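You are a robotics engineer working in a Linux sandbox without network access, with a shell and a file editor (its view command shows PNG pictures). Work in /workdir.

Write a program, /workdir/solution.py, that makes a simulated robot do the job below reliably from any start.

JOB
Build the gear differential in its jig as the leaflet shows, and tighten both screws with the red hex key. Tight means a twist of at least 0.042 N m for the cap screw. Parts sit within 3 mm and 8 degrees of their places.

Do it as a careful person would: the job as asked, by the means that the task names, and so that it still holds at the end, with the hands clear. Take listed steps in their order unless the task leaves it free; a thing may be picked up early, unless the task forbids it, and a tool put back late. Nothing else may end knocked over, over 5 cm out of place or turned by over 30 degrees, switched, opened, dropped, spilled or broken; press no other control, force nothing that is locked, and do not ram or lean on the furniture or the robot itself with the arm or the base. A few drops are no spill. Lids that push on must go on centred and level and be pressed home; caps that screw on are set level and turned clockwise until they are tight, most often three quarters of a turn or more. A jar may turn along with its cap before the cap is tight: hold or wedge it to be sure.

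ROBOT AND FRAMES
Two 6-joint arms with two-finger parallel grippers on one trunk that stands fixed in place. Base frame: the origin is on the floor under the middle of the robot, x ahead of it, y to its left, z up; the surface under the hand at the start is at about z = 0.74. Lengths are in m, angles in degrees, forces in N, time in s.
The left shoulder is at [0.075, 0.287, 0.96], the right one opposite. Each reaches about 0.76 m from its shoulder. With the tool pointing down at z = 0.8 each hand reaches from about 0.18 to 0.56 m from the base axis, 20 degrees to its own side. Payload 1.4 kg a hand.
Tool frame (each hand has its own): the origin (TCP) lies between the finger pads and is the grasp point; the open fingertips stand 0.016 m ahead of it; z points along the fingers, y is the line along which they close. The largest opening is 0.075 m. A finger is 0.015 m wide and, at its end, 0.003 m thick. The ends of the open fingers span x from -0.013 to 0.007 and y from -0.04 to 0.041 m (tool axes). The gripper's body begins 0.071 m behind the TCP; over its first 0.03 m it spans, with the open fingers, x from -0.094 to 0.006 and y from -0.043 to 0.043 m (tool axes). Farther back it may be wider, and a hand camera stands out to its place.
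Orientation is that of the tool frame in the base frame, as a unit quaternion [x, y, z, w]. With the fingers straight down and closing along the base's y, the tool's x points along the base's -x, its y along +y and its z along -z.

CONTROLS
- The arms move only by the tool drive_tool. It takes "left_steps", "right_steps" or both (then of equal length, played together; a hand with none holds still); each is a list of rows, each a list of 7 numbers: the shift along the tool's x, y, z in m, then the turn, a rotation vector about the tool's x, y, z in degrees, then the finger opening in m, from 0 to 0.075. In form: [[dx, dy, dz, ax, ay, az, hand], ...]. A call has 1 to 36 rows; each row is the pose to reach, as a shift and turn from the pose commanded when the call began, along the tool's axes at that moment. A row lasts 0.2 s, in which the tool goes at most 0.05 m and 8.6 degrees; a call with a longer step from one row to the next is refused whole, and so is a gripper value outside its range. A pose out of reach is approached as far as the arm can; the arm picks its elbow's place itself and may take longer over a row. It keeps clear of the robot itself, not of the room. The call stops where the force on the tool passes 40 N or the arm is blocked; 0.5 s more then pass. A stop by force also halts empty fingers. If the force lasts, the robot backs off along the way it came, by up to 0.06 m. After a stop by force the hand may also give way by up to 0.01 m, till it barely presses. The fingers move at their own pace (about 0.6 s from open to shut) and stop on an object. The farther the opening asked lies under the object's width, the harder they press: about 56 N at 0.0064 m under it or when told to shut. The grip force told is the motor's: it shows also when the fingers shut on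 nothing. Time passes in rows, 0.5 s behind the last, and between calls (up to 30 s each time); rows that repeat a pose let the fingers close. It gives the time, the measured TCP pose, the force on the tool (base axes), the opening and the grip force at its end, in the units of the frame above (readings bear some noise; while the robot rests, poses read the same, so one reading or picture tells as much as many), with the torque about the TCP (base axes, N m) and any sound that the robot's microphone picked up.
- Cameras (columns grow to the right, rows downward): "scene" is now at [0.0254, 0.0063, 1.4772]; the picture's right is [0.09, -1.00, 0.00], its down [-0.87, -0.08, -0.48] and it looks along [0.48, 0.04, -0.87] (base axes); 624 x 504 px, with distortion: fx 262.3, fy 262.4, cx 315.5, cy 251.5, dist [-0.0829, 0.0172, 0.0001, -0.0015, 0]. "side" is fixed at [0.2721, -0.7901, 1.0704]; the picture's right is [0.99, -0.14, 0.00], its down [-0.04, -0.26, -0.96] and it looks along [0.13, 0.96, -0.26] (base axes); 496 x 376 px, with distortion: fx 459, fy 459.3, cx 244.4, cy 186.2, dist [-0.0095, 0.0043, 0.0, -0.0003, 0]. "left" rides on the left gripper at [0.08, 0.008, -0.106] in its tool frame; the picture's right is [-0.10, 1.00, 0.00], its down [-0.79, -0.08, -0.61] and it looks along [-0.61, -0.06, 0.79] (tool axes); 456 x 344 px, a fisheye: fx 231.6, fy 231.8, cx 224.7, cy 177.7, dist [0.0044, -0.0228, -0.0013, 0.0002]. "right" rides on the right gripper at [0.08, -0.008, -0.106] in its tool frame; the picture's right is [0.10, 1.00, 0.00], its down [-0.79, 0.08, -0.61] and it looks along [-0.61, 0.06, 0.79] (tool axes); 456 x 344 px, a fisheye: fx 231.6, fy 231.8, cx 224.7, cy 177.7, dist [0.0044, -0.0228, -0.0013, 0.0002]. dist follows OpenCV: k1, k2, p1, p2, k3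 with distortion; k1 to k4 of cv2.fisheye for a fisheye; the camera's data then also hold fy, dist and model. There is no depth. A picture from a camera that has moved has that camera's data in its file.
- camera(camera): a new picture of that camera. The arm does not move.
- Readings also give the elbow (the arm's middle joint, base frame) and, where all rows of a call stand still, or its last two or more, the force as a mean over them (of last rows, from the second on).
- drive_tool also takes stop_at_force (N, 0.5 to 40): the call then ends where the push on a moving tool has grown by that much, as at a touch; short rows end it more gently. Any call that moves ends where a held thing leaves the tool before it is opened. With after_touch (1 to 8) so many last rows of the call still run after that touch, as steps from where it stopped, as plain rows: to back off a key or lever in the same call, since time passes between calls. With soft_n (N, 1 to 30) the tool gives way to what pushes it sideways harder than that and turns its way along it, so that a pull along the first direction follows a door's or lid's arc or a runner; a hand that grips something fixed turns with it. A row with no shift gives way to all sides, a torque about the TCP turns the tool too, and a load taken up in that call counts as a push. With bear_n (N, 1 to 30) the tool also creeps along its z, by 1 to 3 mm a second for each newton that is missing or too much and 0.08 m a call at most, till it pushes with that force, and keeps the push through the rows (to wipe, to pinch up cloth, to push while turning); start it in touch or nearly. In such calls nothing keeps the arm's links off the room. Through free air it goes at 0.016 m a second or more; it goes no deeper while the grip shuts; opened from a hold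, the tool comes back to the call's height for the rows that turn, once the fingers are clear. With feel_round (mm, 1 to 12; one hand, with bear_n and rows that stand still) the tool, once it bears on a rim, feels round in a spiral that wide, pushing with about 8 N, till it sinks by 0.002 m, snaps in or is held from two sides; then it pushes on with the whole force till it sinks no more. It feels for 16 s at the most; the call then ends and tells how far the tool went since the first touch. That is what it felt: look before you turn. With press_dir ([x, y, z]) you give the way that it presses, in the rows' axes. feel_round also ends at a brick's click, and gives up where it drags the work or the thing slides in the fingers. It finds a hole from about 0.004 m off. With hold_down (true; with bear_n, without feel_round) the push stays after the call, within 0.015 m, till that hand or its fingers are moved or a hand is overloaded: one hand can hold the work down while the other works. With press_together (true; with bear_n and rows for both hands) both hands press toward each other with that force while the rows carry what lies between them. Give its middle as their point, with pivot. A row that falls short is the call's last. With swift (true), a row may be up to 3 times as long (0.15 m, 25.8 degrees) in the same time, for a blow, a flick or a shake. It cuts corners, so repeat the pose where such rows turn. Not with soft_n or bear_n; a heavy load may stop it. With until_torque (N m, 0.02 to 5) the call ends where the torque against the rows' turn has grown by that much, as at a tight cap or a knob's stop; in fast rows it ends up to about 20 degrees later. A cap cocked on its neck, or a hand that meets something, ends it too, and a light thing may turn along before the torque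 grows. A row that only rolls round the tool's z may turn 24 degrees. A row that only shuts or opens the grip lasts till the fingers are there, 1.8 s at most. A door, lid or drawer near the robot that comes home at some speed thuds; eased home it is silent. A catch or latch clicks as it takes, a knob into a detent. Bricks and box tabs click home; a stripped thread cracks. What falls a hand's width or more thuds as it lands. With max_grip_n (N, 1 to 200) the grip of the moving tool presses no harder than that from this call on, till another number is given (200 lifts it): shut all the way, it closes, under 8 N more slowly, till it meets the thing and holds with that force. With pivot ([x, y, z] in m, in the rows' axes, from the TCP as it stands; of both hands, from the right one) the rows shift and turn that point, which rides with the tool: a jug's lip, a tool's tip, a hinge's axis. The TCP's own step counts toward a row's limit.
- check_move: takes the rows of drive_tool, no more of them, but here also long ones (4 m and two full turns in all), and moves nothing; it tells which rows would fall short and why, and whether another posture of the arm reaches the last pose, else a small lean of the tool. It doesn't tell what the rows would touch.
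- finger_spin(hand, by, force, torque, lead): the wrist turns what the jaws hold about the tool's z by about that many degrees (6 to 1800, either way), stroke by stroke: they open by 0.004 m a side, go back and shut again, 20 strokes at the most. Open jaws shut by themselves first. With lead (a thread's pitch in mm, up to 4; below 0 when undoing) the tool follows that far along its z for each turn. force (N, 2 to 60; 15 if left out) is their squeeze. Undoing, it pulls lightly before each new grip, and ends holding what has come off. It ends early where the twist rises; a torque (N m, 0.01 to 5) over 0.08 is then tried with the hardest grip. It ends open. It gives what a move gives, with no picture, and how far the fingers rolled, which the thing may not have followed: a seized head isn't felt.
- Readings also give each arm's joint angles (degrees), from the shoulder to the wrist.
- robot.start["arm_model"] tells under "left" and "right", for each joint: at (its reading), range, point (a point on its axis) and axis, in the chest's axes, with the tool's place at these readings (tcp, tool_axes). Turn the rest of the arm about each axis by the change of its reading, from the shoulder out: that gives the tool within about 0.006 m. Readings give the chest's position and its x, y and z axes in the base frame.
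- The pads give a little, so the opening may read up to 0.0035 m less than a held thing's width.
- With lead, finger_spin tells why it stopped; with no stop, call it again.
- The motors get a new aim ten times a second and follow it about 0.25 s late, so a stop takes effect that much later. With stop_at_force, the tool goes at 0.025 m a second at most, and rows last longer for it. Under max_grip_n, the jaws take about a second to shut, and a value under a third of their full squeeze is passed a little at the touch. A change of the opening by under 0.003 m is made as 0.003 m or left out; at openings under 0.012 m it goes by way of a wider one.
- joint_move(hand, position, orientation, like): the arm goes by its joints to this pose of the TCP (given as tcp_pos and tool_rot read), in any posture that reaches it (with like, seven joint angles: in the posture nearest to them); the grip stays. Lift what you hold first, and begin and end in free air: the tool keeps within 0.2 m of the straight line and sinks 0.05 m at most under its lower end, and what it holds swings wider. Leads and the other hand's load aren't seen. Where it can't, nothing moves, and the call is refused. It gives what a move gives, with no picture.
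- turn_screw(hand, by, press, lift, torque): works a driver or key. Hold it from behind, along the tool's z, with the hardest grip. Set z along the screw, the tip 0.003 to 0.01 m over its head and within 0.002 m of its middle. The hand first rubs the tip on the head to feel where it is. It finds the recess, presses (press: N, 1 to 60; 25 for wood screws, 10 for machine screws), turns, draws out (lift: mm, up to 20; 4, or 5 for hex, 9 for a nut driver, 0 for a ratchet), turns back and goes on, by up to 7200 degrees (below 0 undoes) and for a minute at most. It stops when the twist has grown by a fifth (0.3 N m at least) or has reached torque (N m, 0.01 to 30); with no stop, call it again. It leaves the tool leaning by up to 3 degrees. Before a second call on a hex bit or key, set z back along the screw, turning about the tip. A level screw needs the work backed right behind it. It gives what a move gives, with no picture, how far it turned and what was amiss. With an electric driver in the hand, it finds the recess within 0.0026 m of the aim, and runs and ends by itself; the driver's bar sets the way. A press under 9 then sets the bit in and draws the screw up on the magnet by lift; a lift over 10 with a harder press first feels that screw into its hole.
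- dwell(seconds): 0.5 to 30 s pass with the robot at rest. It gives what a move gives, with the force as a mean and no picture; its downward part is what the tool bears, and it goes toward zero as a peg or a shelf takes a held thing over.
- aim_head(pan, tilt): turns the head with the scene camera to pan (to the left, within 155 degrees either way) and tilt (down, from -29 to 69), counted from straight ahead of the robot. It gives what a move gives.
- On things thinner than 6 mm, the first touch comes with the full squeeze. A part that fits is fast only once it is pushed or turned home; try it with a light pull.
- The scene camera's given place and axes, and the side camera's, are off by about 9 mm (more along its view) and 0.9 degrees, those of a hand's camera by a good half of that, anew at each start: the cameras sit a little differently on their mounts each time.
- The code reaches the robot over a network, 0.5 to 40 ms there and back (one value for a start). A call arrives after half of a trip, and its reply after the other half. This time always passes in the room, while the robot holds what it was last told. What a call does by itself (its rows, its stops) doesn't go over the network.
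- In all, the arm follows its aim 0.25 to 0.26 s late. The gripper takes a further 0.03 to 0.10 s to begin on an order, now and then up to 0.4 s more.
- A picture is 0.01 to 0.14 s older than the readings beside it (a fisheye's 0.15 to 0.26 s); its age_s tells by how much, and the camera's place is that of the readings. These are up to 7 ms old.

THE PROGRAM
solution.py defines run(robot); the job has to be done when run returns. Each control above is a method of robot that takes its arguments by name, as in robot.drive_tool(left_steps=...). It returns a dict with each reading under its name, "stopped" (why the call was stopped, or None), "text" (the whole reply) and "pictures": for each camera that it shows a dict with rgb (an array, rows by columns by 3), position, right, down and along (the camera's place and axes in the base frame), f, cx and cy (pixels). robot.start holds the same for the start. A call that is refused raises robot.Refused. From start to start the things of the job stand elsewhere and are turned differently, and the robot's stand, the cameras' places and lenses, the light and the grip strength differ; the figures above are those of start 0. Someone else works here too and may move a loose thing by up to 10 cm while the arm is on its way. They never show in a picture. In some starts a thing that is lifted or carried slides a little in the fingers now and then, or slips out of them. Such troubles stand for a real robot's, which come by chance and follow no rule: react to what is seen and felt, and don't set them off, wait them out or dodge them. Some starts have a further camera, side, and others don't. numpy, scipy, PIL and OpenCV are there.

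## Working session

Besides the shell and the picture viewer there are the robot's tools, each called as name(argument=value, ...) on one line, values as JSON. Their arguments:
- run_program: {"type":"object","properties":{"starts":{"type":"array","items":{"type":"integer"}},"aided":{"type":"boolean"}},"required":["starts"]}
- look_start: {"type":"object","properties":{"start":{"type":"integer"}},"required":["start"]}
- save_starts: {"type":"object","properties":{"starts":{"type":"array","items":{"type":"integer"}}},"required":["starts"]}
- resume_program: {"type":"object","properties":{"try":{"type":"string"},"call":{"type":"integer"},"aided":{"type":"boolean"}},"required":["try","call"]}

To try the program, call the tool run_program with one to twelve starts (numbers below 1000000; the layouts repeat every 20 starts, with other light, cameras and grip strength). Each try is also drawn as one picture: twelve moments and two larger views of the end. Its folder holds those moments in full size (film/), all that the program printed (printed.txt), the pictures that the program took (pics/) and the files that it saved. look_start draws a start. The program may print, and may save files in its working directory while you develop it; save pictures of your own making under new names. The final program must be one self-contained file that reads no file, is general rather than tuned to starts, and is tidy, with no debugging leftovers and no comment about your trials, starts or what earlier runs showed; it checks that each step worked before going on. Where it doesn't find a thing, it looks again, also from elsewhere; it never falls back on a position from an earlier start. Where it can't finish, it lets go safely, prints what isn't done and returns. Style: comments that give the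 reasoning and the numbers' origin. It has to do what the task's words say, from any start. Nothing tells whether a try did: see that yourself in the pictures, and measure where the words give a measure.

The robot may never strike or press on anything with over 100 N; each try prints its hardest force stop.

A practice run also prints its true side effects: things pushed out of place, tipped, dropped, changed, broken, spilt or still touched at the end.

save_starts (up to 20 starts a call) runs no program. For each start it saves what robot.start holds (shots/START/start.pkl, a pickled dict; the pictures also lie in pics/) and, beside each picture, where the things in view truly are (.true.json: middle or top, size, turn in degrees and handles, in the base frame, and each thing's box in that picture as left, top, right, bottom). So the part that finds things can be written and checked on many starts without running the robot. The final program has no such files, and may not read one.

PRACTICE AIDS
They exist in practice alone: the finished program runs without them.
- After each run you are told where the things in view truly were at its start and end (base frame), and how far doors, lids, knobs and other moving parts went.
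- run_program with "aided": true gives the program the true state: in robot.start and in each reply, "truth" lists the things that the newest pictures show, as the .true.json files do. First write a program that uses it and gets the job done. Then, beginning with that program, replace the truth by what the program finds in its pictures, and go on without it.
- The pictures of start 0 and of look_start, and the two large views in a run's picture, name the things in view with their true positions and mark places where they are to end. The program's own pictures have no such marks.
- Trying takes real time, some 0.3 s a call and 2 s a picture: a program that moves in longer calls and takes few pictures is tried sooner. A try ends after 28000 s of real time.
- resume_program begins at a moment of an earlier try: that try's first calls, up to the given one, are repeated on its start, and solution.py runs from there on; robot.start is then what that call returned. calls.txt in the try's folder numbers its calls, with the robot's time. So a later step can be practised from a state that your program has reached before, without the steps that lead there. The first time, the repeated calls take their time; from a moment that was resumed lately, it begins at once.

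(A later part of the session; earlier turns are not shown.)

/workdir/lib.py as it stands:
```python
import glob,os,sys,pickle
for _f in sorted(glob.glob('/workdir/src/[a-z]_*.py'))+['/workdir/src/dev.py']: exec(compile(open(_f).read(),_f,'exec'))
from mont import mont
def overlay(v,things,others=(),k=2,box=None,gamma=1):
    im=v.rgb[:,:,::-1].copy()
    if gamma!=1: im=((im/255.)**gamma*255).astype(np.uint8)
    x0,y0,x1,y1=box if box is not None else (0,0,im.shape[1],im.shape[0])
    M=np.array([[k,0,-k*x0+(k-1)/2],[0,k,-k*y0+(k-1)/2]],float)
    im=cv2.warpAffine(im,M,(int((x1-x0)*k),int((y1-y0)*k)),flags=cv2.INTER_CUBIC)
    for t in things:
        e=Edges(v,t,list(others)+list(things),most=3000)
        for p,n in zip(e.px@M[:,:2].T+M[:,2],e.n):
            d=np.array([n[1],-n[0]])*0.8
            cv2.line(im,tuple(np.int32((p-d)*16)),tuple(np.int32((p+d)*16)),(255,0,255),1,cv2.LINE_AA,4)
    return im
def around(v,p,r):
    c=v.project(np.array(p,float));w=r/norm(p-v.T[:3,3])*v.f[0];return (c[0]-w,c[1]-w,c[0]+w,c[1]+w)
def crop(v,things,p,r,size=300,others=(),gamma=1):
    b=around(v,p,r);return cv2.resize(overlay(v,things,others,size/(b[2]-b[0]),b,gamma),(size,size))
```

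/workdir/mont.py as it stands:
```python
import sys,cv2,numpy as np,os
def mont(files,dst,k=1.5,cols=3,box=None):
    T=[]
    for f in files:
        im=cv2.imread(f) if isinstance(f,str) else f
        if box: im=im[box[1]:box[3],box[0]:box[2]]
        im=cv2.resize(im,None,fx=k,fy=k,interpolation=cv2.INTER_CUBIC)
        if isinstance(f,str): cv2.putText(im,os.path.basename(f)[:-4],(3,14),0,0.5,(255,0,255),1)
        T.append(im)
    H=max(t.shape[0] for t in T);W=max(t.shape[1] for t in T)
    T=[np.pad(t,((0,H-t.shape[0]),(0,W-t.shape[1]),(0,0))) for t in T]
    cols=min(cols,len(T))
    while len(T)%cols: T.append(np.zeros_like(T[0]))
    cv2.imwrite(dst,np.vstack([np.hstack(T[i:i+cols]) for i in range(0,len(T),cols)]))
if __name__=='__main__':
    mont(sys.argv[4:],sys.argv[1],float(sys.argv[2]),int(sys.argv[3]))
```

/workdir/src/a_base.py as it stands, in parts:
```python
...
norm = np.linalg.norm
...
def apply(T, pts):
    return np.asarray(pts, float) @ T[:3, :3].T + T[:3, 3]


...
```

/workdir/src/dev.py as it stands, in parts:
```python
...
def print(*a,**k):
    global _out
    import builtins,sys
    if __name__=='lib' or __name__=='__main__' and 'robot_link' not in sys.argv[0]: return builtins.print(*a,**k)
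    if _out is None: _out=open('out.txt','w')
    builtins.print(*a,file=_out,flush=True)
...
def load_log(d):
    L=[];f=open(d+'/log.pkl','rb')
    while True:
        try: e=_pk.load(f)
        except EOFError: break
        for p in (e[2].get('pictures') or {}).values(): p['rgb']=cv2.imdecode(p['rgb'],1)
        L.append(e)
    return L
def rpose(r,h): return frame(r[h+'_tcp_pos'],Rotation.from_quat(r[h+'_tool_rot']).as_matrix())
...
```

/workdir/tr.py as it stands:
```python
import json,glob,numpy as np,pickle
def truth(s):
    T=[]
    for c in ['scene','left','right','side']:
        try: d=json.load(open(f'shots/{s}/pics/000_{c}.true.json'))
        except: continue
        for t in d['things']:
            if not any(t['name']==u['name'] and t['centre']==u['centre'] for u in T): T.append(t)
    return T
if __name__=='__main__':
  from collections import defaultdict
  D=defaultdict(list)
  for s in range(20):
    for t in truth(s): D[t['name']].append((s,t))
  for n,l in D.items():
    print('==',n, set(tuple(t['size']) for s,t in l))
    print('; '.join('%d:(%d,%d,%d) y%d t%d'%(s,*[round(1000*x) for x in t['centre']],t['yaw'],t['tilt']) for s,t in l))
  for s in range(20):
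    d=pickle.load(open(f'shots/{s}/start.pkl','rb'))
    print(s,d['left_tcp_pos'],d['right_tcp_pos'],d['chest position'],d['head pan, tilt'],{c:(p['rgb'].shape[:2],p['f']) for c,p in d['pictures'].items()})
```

```bash
cd /workdir && sed -n 76,330p src/h_find.py
```

```text
def level(view, boards):
    """Corrects the camera's height, which is told too roughly for the scale, by the boards' known size."""
    for board in boards:
        ray, cov = board.centre() - view.T[:3, 3], spread(2, [0.3, 0.3, 1])
        cov[:3, :3] += np.outer(ray, ray) * 0.04 ** 2
        fit_thing(board, [view], [], cov, (3, 2, 2))
    view.T = lifted(view.T, TABLE - np.mean([board.T[2, 3] for board in boards]))


# Ranges of the three tones, brightness counted from the wood's, that each colour takes in light and shade.
HUES = dict(orange=((-9, 9), (0.36, 9), (0.55, 9)), glare=((-0.2, 9), (0.1, 0.4), (0.3, 9)), red=((-9, 9), (0.7, 9), (-9, 0.5)),
            gold=((-1.2, 9), (0.1, 0.4), (0.5, 9)), brass=((-1.6, 9), (0.05, 0.45), (0.22, 9)),
            green=((-9, 9), (-9, -0.25), (0.05, 9)), cyan=((-9, 9), (-9, -0.18), (-9, 0.05)),
            grey=((-1.3, 9), (-0.08, 0.08), (-0.12, 0.15)), dark=((-9, -0.7), (-0.15, 0.2), (-0.2, 0.28)))
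# Each kind's colours, the telling one first; the kinds that are easiest to tell come first.
LOOKS = {"key": ("red", "grey"), "case": ("orange", "glare"), "gasket": ("green",), "bearing": ("cyan", "grey"),
         "ring": ("dark", "grey"), "cross": ("gold", "brass", "dark", "grey"), "sun": ("grey", "dark"),
         "cup": ("brass",), "screw": ("dark", "grey")}


class Clues:
    """What a view shows that the table and the known things don't explain."""

    def __init__(self, view, marks, others, table):
        self.view, self.cache, free, eye = view, {}, view.free > 0, view.T[:3, 3]
        self.rays = view.rays(np.stack(np.indices(free.shape)[::-1], -1)).astype(np.float32)
        painted, depth, which = np.zeros(view.rgb.shape, np.float32), np.zeros(free.shape), np.full(free.shape, 99)
        depth[free], painted[free], which[free] = trace(marks + others + view.own, eye, self.rays[free])
        window, bright = np.ones((5, 5)), tones(WOOD) * np.float32([1, 0, 0])
        self.valid = cv2.erode((which < len(marks)).astype(np.float32), window)
        self.tones, due = tones(view.smooth(0.6)) - bright, tones(painted) - bright
        beyond = ~within(table, eye[:2] + depth[..., None] * self.rays[..., :2], 0.015)
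        flats = [(np.abs(painted - PAINT[paint]) < 1).all(-1) & ~beyond for paint in ("wood", "white", "blue")]
        # The arm's shadow and the lens's falloff change slowly across the picture, so they are taken out.
        seen = self.tones.copy()
        for flat in flats:
            plain = flat & (self.valid > 0) & (np.abs(self.tones - due) < [0.9, 0.12, 0.25]).all(-1)
            sums = cv2.GaussianBlur(np.dstack([(self.tones - due) * plain[..., None], plain]).astype(np.float32), (0, 0), 14)
            seen[flat] -= (sums[..., :3] / (sums[..., 3:] + 0.01))[flat]
        # The fixtures' walls may show any grey, the jig's also its blue, and the room any grey or brown.
        rough, low, high = sum(flats) == 0, due.copy(), due.copy()
        low[rough], high[rough] = (-9, -0.03, -0.05), (9, 0.05, 0.1)
        low[rough & (which == 0)], high[beyond] = (-9, -0.6, -0.5), (9, 0.3, 0.6)
        off = seen - seen.clip(cv2.erode(low, window), cv2.dilate(high, window))
        # Wood in a thing's shadow is darker and yellower.
        shade = flats[0] * off[..., 0].clip(-0.9, 0)
        off -= shade[..., None] * np.float32([0.7, -0.04, -0.2])
        self.odd = 1 - np.exp(-((off / [0.22, 0.12, 0.2]) ** 2).sum(-1) ** 2).astype(np.float32)
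        self.telling = 1 - 0.8 * cv2.dilate(rough.astype(np.float32), window)

    def hide(self, thing):
        mask = np.zeros(self.valid.shape, np.uint8)
        cv2.fillConvexPoly(mask, cv2.convexHull(self.view.project(apply(thing.T, thing.shape.skin)).astype(np.int32)), 1)
        near = mask > 0
        mask[near] = trace([thing], self.view.T[:3, 3], self.rays[near])[2] >= 0
        self.valid[cv2.dilate(mask, np.ones((7, 7))) > 0] = 0

    def evidence(self, hues):
        """For each pixel from -1, surely not, to 1, surely a thing of these colours."""
        if hues not in self.cache:
            fits = 0
            for low, high in (np.float32(HUES[hue]).T for hue in hues):
                off = (self.tones - self.tones.clip(low, high)) / np.float32([0.2, 0.06, 0.1])
                fits = np.maximum(fits, np.exp(-(off ** 2).sum(-1)))
            self.cache = {hues: self.odd * (1.3 * fits - 0.3) - (1 - self.odd) * (1 - fits + 0.4 * fits * self.telling)}
        return self.valid * self.cache[hues]

    def at(self, picture, pts):
        px = self.view.project(pts).astype(np.float32)
        return cv2.remap(picture, px.reshape(-1, px.shape[-2], 2), None, cv2.INTER_LINEAR).reshape(px.shape[:-1] + picture.shape[2:])


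# How many times a kind looks nearly the same in one turn about its axis (0: from all sides), and in how many
# of those it truly is the same.
FOLDS = {"case": (0, 2), "sun": (0, 0), "cross": (4, 4), "gasket": (0, 4), "ring": (0, 4), "bearing": (0, 0),
         "cup": (0, 2), "screw": (0, 0), "key": (2, 2)}
REVERSIBLE = ("cross", "gasket")


def attitudes(folds, most):
    """Orientations about 15 degrees apart, tilted by up to `most` degrees."""
    found = []
    for tilt in np.arange(0, most + 1, 15) * RAD:
        for way in np.linspace(0, 2 * math.pi, max(1, round(24 * math.sin(tilt))), endpoint=False):
            found += [rz(way) @ ry(tilt) @ rz(spin * RAD - way) for spin in (range(0, 360 // folds, 15) if folds else (0,))]
    return np.array(found)


def across(ray):
    """Two axes square to a ray that points down."""
    side = unit(np.cross(ray, X))
    return np.array([side, np.cross(unit(ray), side)])


class Finder:
    """Finds loose parts in views whose cameras are known: by colour, then by silhouette, then by edges."""

    def __init__(self, views, marks, others, table, near=(0.45, 0), reach=0.62):
        self.known = marks + others
        self.clues = [Clues(view, marks, others, table) for view in views]
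        x, y = (np.arange(c - reach, c + reach, 0.003) for c in near[:2])
        self.floor = np.stack(np.meshgrid(x[(x > 0.1) & (x < 0.78)], y, [TABLE], indexing="ij"), -1)[:, :, 0]
        self.open = within(table, self.floor[..., :2], 0.01)

    def spots(self, kind, count):
        """The places where most views agree on a patch of the kind's telling colour and size."""
        shape, votes = SHAPES[kind], []
        size = min(shape.hi[1], 0.014)
        maps = []
        for clue in self.clues:
            seen, blur = clue.evidence(LOOKS[kind][:1]).clip(0), max(1, 0.6 * size * clue.view.f[0] / 0.25)
            maps.append(cv2.GaussianBlur(seen, (0, 0), blur) - 0.8 * cv2.GaussianBlur(seen, (0, 0), 4 * blur))
        heights = np.r_[0.006, 0.015, shape.skin[:, 2].mean() + np.array([0, 0.008, 0.016])]
        for height in heights:
            total, weight = 0, 0.5
            for clue, picture in zip(self.clues, maps):
                pts = self.floor + height * Z
                near = np.minimum(1, (0.27 / norm(pts - clue.view.T[:3, 3], axis=-1)) ** 3)
                seen, valid = np.moveaxis(clue.at(np.dstack([picture, clue.valid]), pts), -1, 0)
                total, weight = total + near * seen, weight + near * valid
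            votes.append(total / weight * self.open)
        level, votes, found = np.argmax(votes, 0), np.max(votes, 0), []
        while len(found) < count and votes.max() > 0.03:
            i = np.unravel_index(votes.argmax(), votes.shape)
            found.append(self.floor[i] + heights[level[i]] * Z)
            print("   spot", kind, (found[-1] * 1e3).round(0), votes.max().round(2))  #dev
            votes[norm(self.floor - self.floor[i], axis=-1) < shape.radius + 0.003] = 0
        return found

    def witnesses(self, point, radius):
        """Up to five clues that show the point well, from sides as different as may be."""
        ball = point + radius * np.r_[np.eye(3), -np.eye(3), [[0, 0, 0]]]
        pool = [(clue.at(clue.valid, ball).mean() * 0.25 / norm(clue.view.T[:3, 3] - point), clue) for clue in self.clues]
        chosen = []
        while pool and len(chosen) < 5:
            def worth(entry):
                ways = [unit(clue.view.T[:3, 3] - point) for clue in [entry[1]] + chosen]
                return entry[0] * min([1] + [0.3 + 2 * norm(way - ways[0]) for way in ways[1:]])
            best = max(pool, key=worth)
            if worth(best) < 0.2:
                break
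            pool.remove(best)
            chosen.append(best[1])
        return chosen

    def poses(self, kind, point, clues):
        """Poses near `point`, the best first, by how well their silhouettes and dark patches match the clues."""
        shape, turns = SHAPES[kind], attitudes(FOLDS[kind][0], 180 if kind == "sun" else 105)
        anchor = shape.skin.mean(0)
        cell = min(0.0032, norm(shape.skin - anchor, axis=1).max() / 11.4)
        grains = np.stack(np.meshgrid(*[np.arange(lo, hi + cell / 2, 0.6 * cell) for lo, hi in zip(shape.lo, shape.hi)]), -1).reshape(-1, 3)
        grains = grains[(np.abs(shape.distance(grains) + 0.5 * cell) < 0.6 * cell) & (norm(grains - anchor, axis=1) < 12.4 * cell)]
        light, grains = tones(shape.colour)[np.abs([p.distance(grains) for p in shape.pieces]).argmin(0), 0], grains - anchor
        reach = math.ceil((0.006 + 0.4 * shape.radius) / cell)
        # Whatever its attitude, a part rests on the table, a board or a stand: 0 to 20 mm up.
        shifts = np.stack(np.meshgrid(*[np.arange(-reach, reach + 1) * cell] * 2, np.arange(0, 0.0201, max(0.002, cell))), -1).reshape(-1, 3)
        rests = np.c_[np.tile(point[:2], (len(turns), 1)), TABLE - (turns[:, 2] @ (shape.skin - anchor).T).min(1)]
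        total, area = np.zeros((len(turns), len(shifts)), np.float32), 0
        for clue in clues:
            eye = clue.view.T[:3, 3]
            ray, axes, span = unit(point - eye), across(point - eye), 3 * reach + 12
            pts = point + cell * (np.stack(np.indices((2 * span + 1,) * 2), -1) - span) @ axes
            seen, bright = clue.at(clue.evidence(LOOKS[kind]), pts), clue.at(clue.tones[..., 0].copy(), pts)
            bright = seen.clip(0) * (bright - (bright * seen.clip(0)).sum() / (seen.clip(0).sum() + 1e-6)).clip(-1, 1)
            windows = np.lib.stride_tricks.sliding_window_view(np.dstack([seen, bright]), (25, 25), (0, 1)).reshape(-1, 1250)
            masks = np.zeros((len(turns), 2, 625), np.float32)
            for mask, R in zip(masks, turns):
                order = np.argsort(-grains @ (ray @ R))
                cells = np.rint(grains[order] @ (axes @ R / cell).T + 12).astype(int) @ [25, 1]
                mask[0, cells], mask[1, cells] = 1, light[order]
                mask[1] -= mask[0] * mask[1].sum() / mask[0].sum()
            weight, seen_as = norm(point - eye) ** -2, np.r_[axes * norm(point - eye) / cell, [ray]]
            offsets = seen_as @ shifts.T
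            for row, rest, match in zip(total, rests, masks.reshape(-1, 1250) @ windows.T):
                places = offsets + (seen_as @ (rest - eye))[:, None]
                u, v = (places[:2] / places[2] + 3 * reach + 0.5).astype(int).clip(0, 6 * reach)
                row += weight * match[u * (6 * reach + 1) + v]
            area += weight * masks[:, 0].sum(1).mean()
        best = total.max(1) / area
        best += 0.25 - max(0.1, best.max())
        while best.max() > 0:
            # Most parts stand upright, so that is tried first.
            i = (best + (turns[:, 2, 2] > 0.999) * (best > 0)).argmax()
            yield frame(rests[i] + shifts[total[i].argmax()], turns[i]) @ frame(-anchor)
            ways = turns[:, :, 2] @ turns[i][:, 2]
            best[(np.abs(ways) if kind in REVERSIBLE else ways) > (0.98 if turns[i, 2, 2] > 0.999 else 0.93)] = 0

    def refine(self, thing, views):
        """Fits a part's edges. Returns the share of them that shows, and the covariance of its pose."""
        rough, true = FOLDS[thing.name]
        fit_thing(thing, views, self.known, spread(2, 6), (3, 3, 2))
        if true and not rough:
            spins = [thing.at(thing.T @ frame(R=rz(a * RAD))) for a in range(0, 360 // true, 9)]
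            scores = np.array([agreement([Edges(view, t, self.known, 200) for view in views]) for t in spins])
            peaks = np.argsort(-scores * (scores >= np.maximum(np.roll(scores, 1), np.roll(scores, -1))))[:3]
            thing.T = max((spins[i] for i in peaks), key=lambda t: fit_thing(t, views, self.known, spread(2, 5), (3, 2))[0]).T
        score, cov = fit_thing(thing, views, self.known, spread(2, 5), (2, 2))
        # A part that stands level is known better than pictures can tell.
        slant = np.cross(thing.T[:3, 2], Z) * np.sign(thing.T[2, 2])
        if norm(slant) < 8 * RAD:
            level = thing.at(nudge(thing.T @ frame(thing.shape.mid), np.r_[0, 0, 0, slant]) @ frame(-thing.shape.mid))
            fit = fit_thing(level, views, self.known, spread(2, [0.3, 0.3, 3]), (2, 2))
            if fit[0] > score - 0.02 - 0.06 * (1 - norm(slant) / (8 * RAD)):
                thing.T, (score, cov) = level.T, fit
        if thing.name in REVERSIBLE and thing.T[2, 2] < 0:
            thing.T = thing.T @ frame(2 * thing.shape.mid, rx(math.pi))
        return score, cov

    def cover(self, thing, clues):
        """The evidence within a part's silhouette, less the like evidence just outside it, as a share of its
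        area, and how many views' worth of that area is not hidden."""
        grid, total, area, shown = 1.3 * thing.shape.radius * (np.stack(np.indices((61, 61)), -1) / 30 - 1), 0, 1e-9, 0
        for clue in clues:
            eye = clue.view.T[:3, 3]
            pts = thing.centre() + grid @ across(thing.centre() - eye)
            inside = (trace([thing], eye, unit(pts - eye).reshape(-1, 3))[2] >= 0).reshape(61, 61)
            rim = (cv2.dilate(inside.astype(np.uint8), np.ones((9, 9))) > 0) & ~inside
            seen, weight = clue.at(clue.evidence(LOOKS[thing.name]), pts), norm(thing.centre() - eye) ** -2
            total += weight * (seen[inside].sum() - seen[rim].clip(0).sum())
            valid = clue.at(clue.valid, pts)[inside].sum()
            area, shown = area + weight * (valid + 0.1 * inside.sum()), shown + valid / (inside.sum() + 1)
        return total / area, shown

    def find(self, kind, count=1):
        """Up to `count` parts of a kind, each with its merit (0.7 to 1.2 for true ones) and its pose's covariance."""
        found = []
        for point in self.spots(kind, 3 * count + 1):
            sure = [thing for merit, thing, _ in found if merit > 0.8]
            if len(sure) >= count or any(norm(thing.centre() - point) < thing.shape.radius for thing in sure):
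                continue
            clues, fits = self.witnesses(point, SHAPES[kind].hi[1]), []
            for T in itertools.islice(self.poses(kind, point, clues), 8) if len(clues) > 1 else ():
                if len(fits) >= 4 and max(fit[0] for fit in fits) > 0.75:
                    break
                thing = Thing(kind, SHAPES[kind], T)
                score, cov = self.refine(thing, [clue.view for clue in clues])
                # It has to rest on something, without sinking into anything.
                rest = min([lowest(thing) - TABLE] + [apart(thing, other) for other in self.known])
                cover, shown = self.cover(thing, clues)
                misfit = 0.04 * max(0, rest / MM - 2) + 0.08 * max(0, -rest / MM - 1.5)
                fits.append(((score + 0.4 * cover) * min(1, 0.5 + 0.2 * shown) - misfit, thing, cov))
                print("     pose %.2f %.2f -> %.2f" % (cover, score, fits[-1][0]), len(clues), round(shown, 1), (thing.centre() * 1e3).round(1), "tilt %.0f -> %.0f" % (math.acos(T[2, 2]) / RAD, math.acos(thing.T[2, 2]) / RAD), "rest %.1f" % (rest * 1e3))  #dev
            if fits:
                found.append(max(fits, key=lambda fit: fit[0]))
        chosen = []
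        for merit, thing, cov in sorted(found, key=lambda fit: -fit[0]):
            if merit > (0.6 if kind == "screw" else 0.45) and len(chosen) < count and all(apart(thing, c[1]) > -0.003 for c in chosen):
                chosen.append((merit, thing, cov))
        for _, thing, _ in chosen:
            self.known = self.known + [Thing(f"{kind} {len(self.known)}", thing.shape, thing.T)]
            for clue in self.clues:
                clue.hide(thing)
        return chosen
```

```bash
cd /workdir && cat exp13.py | cut -c1-330; cat t23.py
```

```text
def run(robot):
    robot=Rec(robot);c=dev_resume(robot,'025_start1','stroke1');hand=c.right;key=c.things['key'];a0=c.a0;top=c.top.copy()+[0,0,-.005]
    ring=c.things['ring'];sc=c.things['first screw'];print(top,ring.T[:3,3]);sc.T=frame(top-.018*Z);c.world.put(sc,spread(.7,.3));c.world.loosen(ring,spread([.5,.5,.1],[.1,.1,1]))
    G=lambda:c.world.grips['key'][1];G0=G().copy()
    pose=lambda a,z:frame(top+z*Z,rz(a*RAD))@inv(G())
    arc=lambda a,b,z:[hand.joints_for(pose(t,z),1.5*RAD) for t in np.linspace(a,b,2+int(abs(a-b)/6))]
    print(c.behold(c.left,top,-90,55,.2,sc),c.left.q/RAD,c.views[-1].T[:3,3]-top)
    ray=unit(key.centre()-(hand.tool()@hand.eye())[:3,3]);cov=spread(.5,[1,1,.3]);cov[:3,:3]+=np.outer(ray,ray)*.0025**2;c.world.loosen(key,cov)
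    b=0
    for a in(0,60,120,180,90,0):
        if a!=b: hand.glide(arc(a0-b,a0-a,.006),.04)
        b=a;c.look(hand);c.look(c.left,key,sc);print('G',(gap(inv(G0)@G(),np.eye(4))*SC).round(2),'tip',((key.T[:3,3]-top)*1e3).round(1),'screw',(apply(sc.T,.018*Z)-top)*1e3,'ring',ring.T[:3,3]*1e3);screws(robot,'left')
    c.top2=top;dev_mark(c,'calibrated')
from ds import *
from lib import _tm
from tr import truth
class R:
    pass
def cell(s):
    r=R();r.start=pickle.load(open('shots/%d/start.pkl'%s,'rb'));c=Builder(r)
    for h in c.hands: h.q=h.joints_for(pointing([.25,math.copysign(.42,h.chain.base[1]),.98]))
    k=[i for i,x in enumerate(RUNS) if int(x[-2:])%20==s];T=truth(s)
    if k: T=dataset(RUNS[k[0]])[0]
    ns={v:k for k,v in TRUE_NAME.items()}
    for t in T:
        if 'leaflet' in t['name']: c.walls=[Thing('leaflet',Shape([Block("white", [(x, y, z) for z, front in ((0, -5), (280, 110)) for x, y in ((front, -220), (220, -220), (220, 220), (front, 220))])],20),frame([t['centre'][0]-.096,t['centre'][1],TABLE],rz((t['yaw']+90)*RAD)))]
        for m in MARKS:
            if m in t['name']: c.world.put(Thing(m,SHAPES[m],frame([*t['centre'][:2],TABLE],rz((t['yaw']+90)*RAD))),spread(1,1))
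    if k: al=dev_load('/tmp/found%d.pkl'%k[0])
    else: al=[Thing(ns[t['name']],SHAPES[ns[t['name']]],frame(t['centre'],rz(t['yaw']*RAD)@rx(t['tilt']*RAD))@frame(-SHAPES[ns[t['name']]].mid)) for t in T if t['name'] in ns]
    for th in sorted(al,key=lambda t:-t.T[2,2]):
        n=[n for n in KIND if KIND[n]==th.name and n not in c.things]
        if th.name=='sun' and th.T[2,2]<-.5: n=n[-1:]
        c.world.put(Thing(n[0],th.shape,th.T),spread(1,1))
    return c
if __name__=='__main__':
  for s in map(int,sys.argv[1:]):
    c=cell(s)
    if 'jig' not in c.things: continue
    o=[]
    for name,fit in FITS.items():
        t0=_tm.time()
        if name in c.things:
            th=c.things[name];seats=[lifted(c.seat(name,f),fit.drop) for f in range(fit.folds)]
            f=c.plan(th,c.placing(seats,c.headroom(name)-fit.drop))
            o.append('%s/%d '%(name[:7],math.acos(np.clip(th.T[2,2],-1,1))/RAD)+('NONE' if f is None else '%s%.1f L%d%s'%(f[1].name[0],f[0],round(math.acos(min(1,abs(f[2][2,2])))/RAD),'*'*int(norm(apply(inv(f[2]),HOLDS[name].point)-[0,0,.016-HOLDS[name].past])>1e-4)))+' %.0fs'%(_tm.time()-t0))
        c.world.put(Thing(name,SHAPES[KIND[name]],c.seat(name)),spread(1,1));c.done.append(name)
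    print(s,(c.things['jig'].T[:2,3]*1e3).round(),' | '.join(o),flush=True)
```

```bash
cd /workdir && python3 - <<'E'
from lib import *
for run in ('031_start41','031_start42','031_start44','031_start47','031_start52'):
    L=load_log('runs/'+run);last={}
    print(run)
    for i,(n,k,r,_) in enumerate(L[:135 if run!='031_start52' else 30]):
        for t in r.get('truth') or []:
            key=t['name']
            if key in('cap screw',): continue
            st=(tuple(t['centre']),t['yaw'],t['tilt'])
            old=last.setdefault(key,[])
            if not any(norm(np.array(o[0])-st[0])<.002 and abs(o[1]-st[1])<3 for o in old):
                if old and not(key=='sun gear' and len(old)<2 and i<8) and 'case' not in key and 'finger' not in key: print('  ',i,k.get('camera'),key,st,'was',old[-1] if key!='sun gear' else old)
                old.append(st)
E
grep "plan\|THING lower\|again\|CHECK" runs/031_start41/out.txt | cut -c1-160
```

```text
031_start41
   27 None red hex key ((0.397, -0.228, 0.795), -30.0, 1) was ((0.397, -0.229, 0.795), -85.0, 0)
   72 None sun gear ((0.421, 0.412, 0.759), -159.0, 180) was [((0.364, 0.384, 0.759), 28.0, 0), ((0.41, 0.285, 0.767), -90.0, 180)]
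031_start42
   27 None red hex key ((0.419, -0.292, 0.795), -13.0, 2) was ((0.419, -0.293, 0.795), -88.0, 0)
   57 None red hex key ((0.419, -0.293, 0.795), -29.0, 0) was ((0.419, -0.292, 0.795), -13.0, 2)
   132 None sun gear ((0.347, 0.262, 0.802), 3.0, 0) was [((0.347, 0.262, 0.767), 3.0, 0), ((0.4, 0.225, 0.767), -94.0, 180)]
   134 None sun gear ((0.35, -0.031, 0.844), -27.0, 1) was [((0.347, 0.262, 0.767), 3.0, 0), ((0.4, 0.225, 0.767), -94.0, 180), ((0.347, 0.262, 0.802), 3.0, 0)]
031_start44
   27 None gasket ((0.456, -0.216, 0.758), -81.0, 0) was ((0.444, -0.2, 0.758), -89.0, 0)
   27 None ring gear ((0.568, -0.151, 0.758), -7.0, 14) was ((0.565, -0.153, 0.758), -15.0, 14)
   27 None hub bearing ((0.454, -0.287, 0.76), -81.0, 0) was ((0.432, -0.27, 0.76), -89.0, 0)
   27 None red hex key ((0.571, -0.291, 0.795), -53.0, 2) was ((0.545, -0.292, 0.795), -89.0, 0)
   27 None flange board ((0.508, -0.253, 0.762), -81.0, 0) was ((0.49, -0.244, 0.762), -89.0, 0)
031_start47
031_start52
   27 None red hex key ((0.461, -0.338, 0.795), -70.0, 2) was ((0.46, -0.338, 0.795), -90.0, 0)
  THING lower sun found 0.98 [364.1 384.4 759.5] tilt 0 yaw -1 | truth [-0.1 -0.4 -0.5] tilt 0 yaw 28
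=== CHECKPOINT stock call 29 t 62.8 real 201 cpu 79 MB 293
plan case left 0.12 [-45.  23. 128.  28.   2.   8.] [-44.  47.  79.  54.   2.   0.] 0.07 lean 0 [ 0. -0.  8.]
=== CHECKPOINT case call 71 t 169.8 real 357 cpu 95 MB 293
  THING lower sun found 0.94 [421.3 412.3 759. ] tilt 180 yaw 179 | truth [-0.3 -0.3 -0. ] tilt 180 yaw -159
  THING lower sun found 0.98 [421.4 412.4 758.9] tilt 180 yaw 179 | truth [-0.4 -0.4  0.1] tilt 180 yaw -159
no grip on the lower sun; trying again
  THING lower sun found 0.97 [421.5 412.5 758.7] tilt 180 yaw 179 | truth [-0.5 -0.5  0.3] tilt 180 yaw -159
no grip on the lower sun; trying again
  THING lower sun found 0.97 [421.4 412.3 758.9] tilt 180 yaw 179 | truth [-0.4 -0.3  0.1] tilt 180 yaw -159
no grip on the lower sun; trying again
  THING lower sun found 0.96 [421.4 412.4 758.9] tilt 180 yaw 179 | truth [-0.4 -0.4  0.1] tilt 180 yaw -159
no grip on the lower sun; trying again
```

```bash
cd /workdir && python3 - <<'E'
from lib import *
L=load_log('runs/031_start41');p=np.array([.364,.384,.778])
for i,(n,k,r,_) in enumerate(L[:74]):
    s=[(t['centre'],t['tilt']) for t in r.get('truth') or [] if t['name']=='sun gear' and t['centre'][1]>.33]
    o=''
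    if 'left_steps' in k:
        prev=[e for e in L[:i] if 'left_tcp_pos' in e[2]][-1][2];T=rpose(prev,'left')
        ps=np.array([apply(T,np.array(row[:3])) for row in k['left_steps']]);j=norm(ps-p,axis=1).argmin();o='near %s'%((ps[j]-p)*1e3).round()
    snd=[l for l in r.get('text','').split('\n') if 'sound' in l or 'hear' in l or 'thud' in l]
    if s or snd or (o and norm(ps[j]-p)<.15): print(i,n,k.get('camera',''),r.get('t'),s,o,snd)
E
grep -i "side\|effect\|moved\|someone" runs/031_start41/printed.txt runs/031_start41/*.txt | cut -c1-250 | head -5; ls runs/031_start41
```

```text
0 start  0.0 [([0.364, 0.384, 0.759], 0)]  []
1 joint_move  0.8 [([0.364, 0.384, 0.759], 0)]  []
2 drive_tool  4.0 [([0.364, 0.384, 0.759], 0)] near [-66. -32. 212.] []
3 joint_move  4.8 [([0.364, 0.384, 0.759], 0)]  []
4 drive_tool  7.8 [([0.364, 0.384, 0.759], 0)]  []
5 aim_head  8.9 [([0.364, 0.384, 0.759], 0)]  []
6 dwell  10.0 [([0.364, 0.384, 0.759], 0)]  []
7 camera scene None [([0.364, 0.384, 0.759], 0)]  []
8 drive_tool  23.9 [([0.364, 0.384, 0.759], 0)] near [-19. -76. 167.] []
9 camera left None [([0.364, 0.384, 0.759], 0)]  []
10 drive_tool  27.1 [([0.364, 0.384, 0.759], 0)] near [  71. -205.   84.] []
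11 camera left None [([0.364, 0.384, 0.759], 0)]  []
12 drive_tool  29.9 [([0.364, 0.384, 0.759], 0)] near [  59. -210.   90.] []
13 camera left None [([0.364, 0.384, 0.759], 0)]  []
14 drive_tool  35.6 [([0.364, 0.384, 0.759], 0)] near [-59. -53.  72.] []
15 camera left None [([0.364, 0.384, 0.759], 0)]  []
16 drive_tool  38.3 [([0.364, 0.384, 0.759], 0)] near [ -2. -60.  74.] []
17 camera left None [([0.364, 0.384, 0.759], 0)]  []
18 drive_tool  41.7 [([0.364, 0.384, 0.759], 0)] near [ 67. -70. 111.] []
19 drive_tool  45.4 [([0.364, 0.384, 0.759], 0)]  []
20 camera right None [([0.364, 0.384, 0.759], 0)]  []
21 drive_tool  48.5 [([0.364, 0.384, 0.759], 0)]  []
22 camera right None [([0.364, 0.384, 0.759], 0)]  []
23 drive_tool  51.4 [([0.364, 0.384, 0.759], 0)]  []
24 camera right None [([0.364, 0.384, 0.759], 0)]  []
25 drive_tool  56.7 [([0.364, 0.384, 0.759], 0)]  []
26 camera right None [([0.364, 0.384, 0.759], 0)]  []
27 drive_tool  59.3 [([0.364, 0.384, 0.759], 0)]  []
28 camera right None [([0.364, 0.384, 0.759], 0)]  []
29 drive_tool  62.8 [([0.364, 0.384, 0.759], 0)]  []
30 drive_tool  97.0 [([0.364, 0.384, 0.759], 0)] near [-60. -67. 147.] []
31 camera left None [([0.364, 0.384, 0.759], 0)]  []
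32 drive_tool  104.7 [([0.364, 0.384, 0.759], 0)] near [  -8. -109.  213.] []
33 camera left None [([0.364, 0.384, 0.759], 0)]  []
34 drive_tool  108.2 [([0.364, 0.384, 0.759], 0)] near [-107. -272.   56.] []
35 camera left None [([0.364, 0.384, 0.759], 0)]  []
36 drive_tool  118.8 [([0.364, 0.384, 0.759], 0)] near [-125. -262.   45.] []
37 camera left None [([0.364, 0.384, 0.759], 0)]  []
38 drive_tool  120.9 [([0.364, 0.384, 0.759], 0)] near [-125. -261.   21.] []
39 camera left None [([0.364, 0.384, 0.759], 0)]  []
40 drive_tool  123.2 [([0.364, 0.384, 0.759], 0)] near [-125. -261.   -2.] []
41 camera left None [([0.364, 0.384, 0.759], 0)]  []
42 drive_tool  124.6 [([0.364, 0.384, 0.759], 0)] near [-124. -261.  -13.] []
43 drive_tool  126.1 [([0.364, 0.384, 0.759], 0)] near [-124. -261.   -4.] []
44 drive_tool  127.3 [([0.364, 0.384, 0.759], 0)] near [-122. -264.    2.] []
45 drive_tool  128.9 [([0.364, 0.384, 0.759], 0)] near [-125. -262.   -5.] []
46 camera left None [([0.364, 0.384, 0.759], 0)]  []
47 drive_tool  130.8 [([0.364, 0.384, 0.759], 0)] near [-123. -264.   -0.] []
48 camera left None [([0.364, 0.384, 0.759], 0)]  []
49 drive_tool  133.3 [([0.364, 0.384, 0.759], 0)] near [-123. -264.   35.] []
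50 camera left None [([0.364, 0.384, 0.759], 0)]  []
51 drive_tool  142.2 [([0.364, 0.384, 0.759], 0)] near [  25. -109.  171.] []
52 camera left None [([0.364, 0.384, 0.759], 0)]  []
53 drive_tool  144.4 [([0.364, 0.384, 0.759], 0)] near [ -13. -365.   39.] []
54 camera left None [([0.364, 0.384, 0.759], 0)]  []
55 drive_tool  145.9 [([0.364, 0.384, 0.759], 0)] near [ -17. -366.   29.] []
56 drive_tool  147.0 [([0.364, 0.384, 0.759], 0)] near [ -13. -369.   43.] []
57 drive_tool  148.2 [([0.364, 0.384, 0.759], 0)] near [ -14. -368.   44.] []
58 drive_tool  149.3 [([0.364, 0.384, 0.759], 0)] near [ -14. -368.   44.] []
59 drive_tool  150.5 [([0.364, 0.384, 0.759], 0)] near [ -13. -369.   46.] []
60 drive_tool  151.7 [([0.364, 0.384, 0.759], 0)] near [ -16. -365.   47.] []
61 camera left None [([0.364, 0.384, 0.759], 0)]  []
62 drive_tool  153.1 [([0.364, 0.384, 0.759], 0)] near [ -13. -369.   46.] []
63 drive_tool  154.2 [([0.364, 0.384, 0.759], 0)] near [ -19. -369.   47.] []
64 drive_tool  155.4 [([0.364, 0.384, 0.759], 0)] near [ -17. -366.   48.] []
65 drive_tool  158.1 [([0.364, 0.384, 0.759], 0)] near [ -16. -367.   20.] []
66 drive_tool  159.9 [([0.364, 0.384, 0.759], 0)] near [ -12. -370.   30.] []
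67 drive_tool  162.3 [([0.364, 0.384, 0.759], 0)] near [ -11. -370.   64.] []
68 drive_tool  165.4 [([0.364, 0.384, 0.759], 0)] near [ -13. -366.   65.] []
69 camera left None [([0.364, 0.384, 0.759], 0)]  []
70 drive_tool  169.8 [([0.364, 0.384, 0.759], 0)] near [ -23. -362.   86.] []
71 camera left None [([0.364, 0.384, 0.759], 0)]  []
72 drive_tool  174.7 [([0.421, 0.412, 0.759], 180)] near [ 12. -10.  57.] []
73 camera left None [([0.421, 0.412, 0.759], 180)]  []
runs/031_start41/out.txt:   watch 0.61 0.61 moved 0.1 [ 0.2 -0.2 -0.3  0.  -0.2  0.1]
runs/031_start41/out.txt:   watch 0.70 0.72 moved 0.2 [ 0.  -0.2 -0.2 -0.1 -0.  -0. ]
runs/031_start41/out.txt:   watch 0.68 0.68 moved 0.1 [-0.1 -0.1 -0.1 -0.1  0.1 -0.1]
runs/031_start41/out.txt:   watch 0.70 0.71 moved 0.2 [-0.1 -0.2 -0.2 -0.1  0.1 -0.1]
calls.txt
cp_case.pkl
cp_stock.pkl
film
film.png
log.pkl
out.txt
pics
printed.txt
solution.py
v
```

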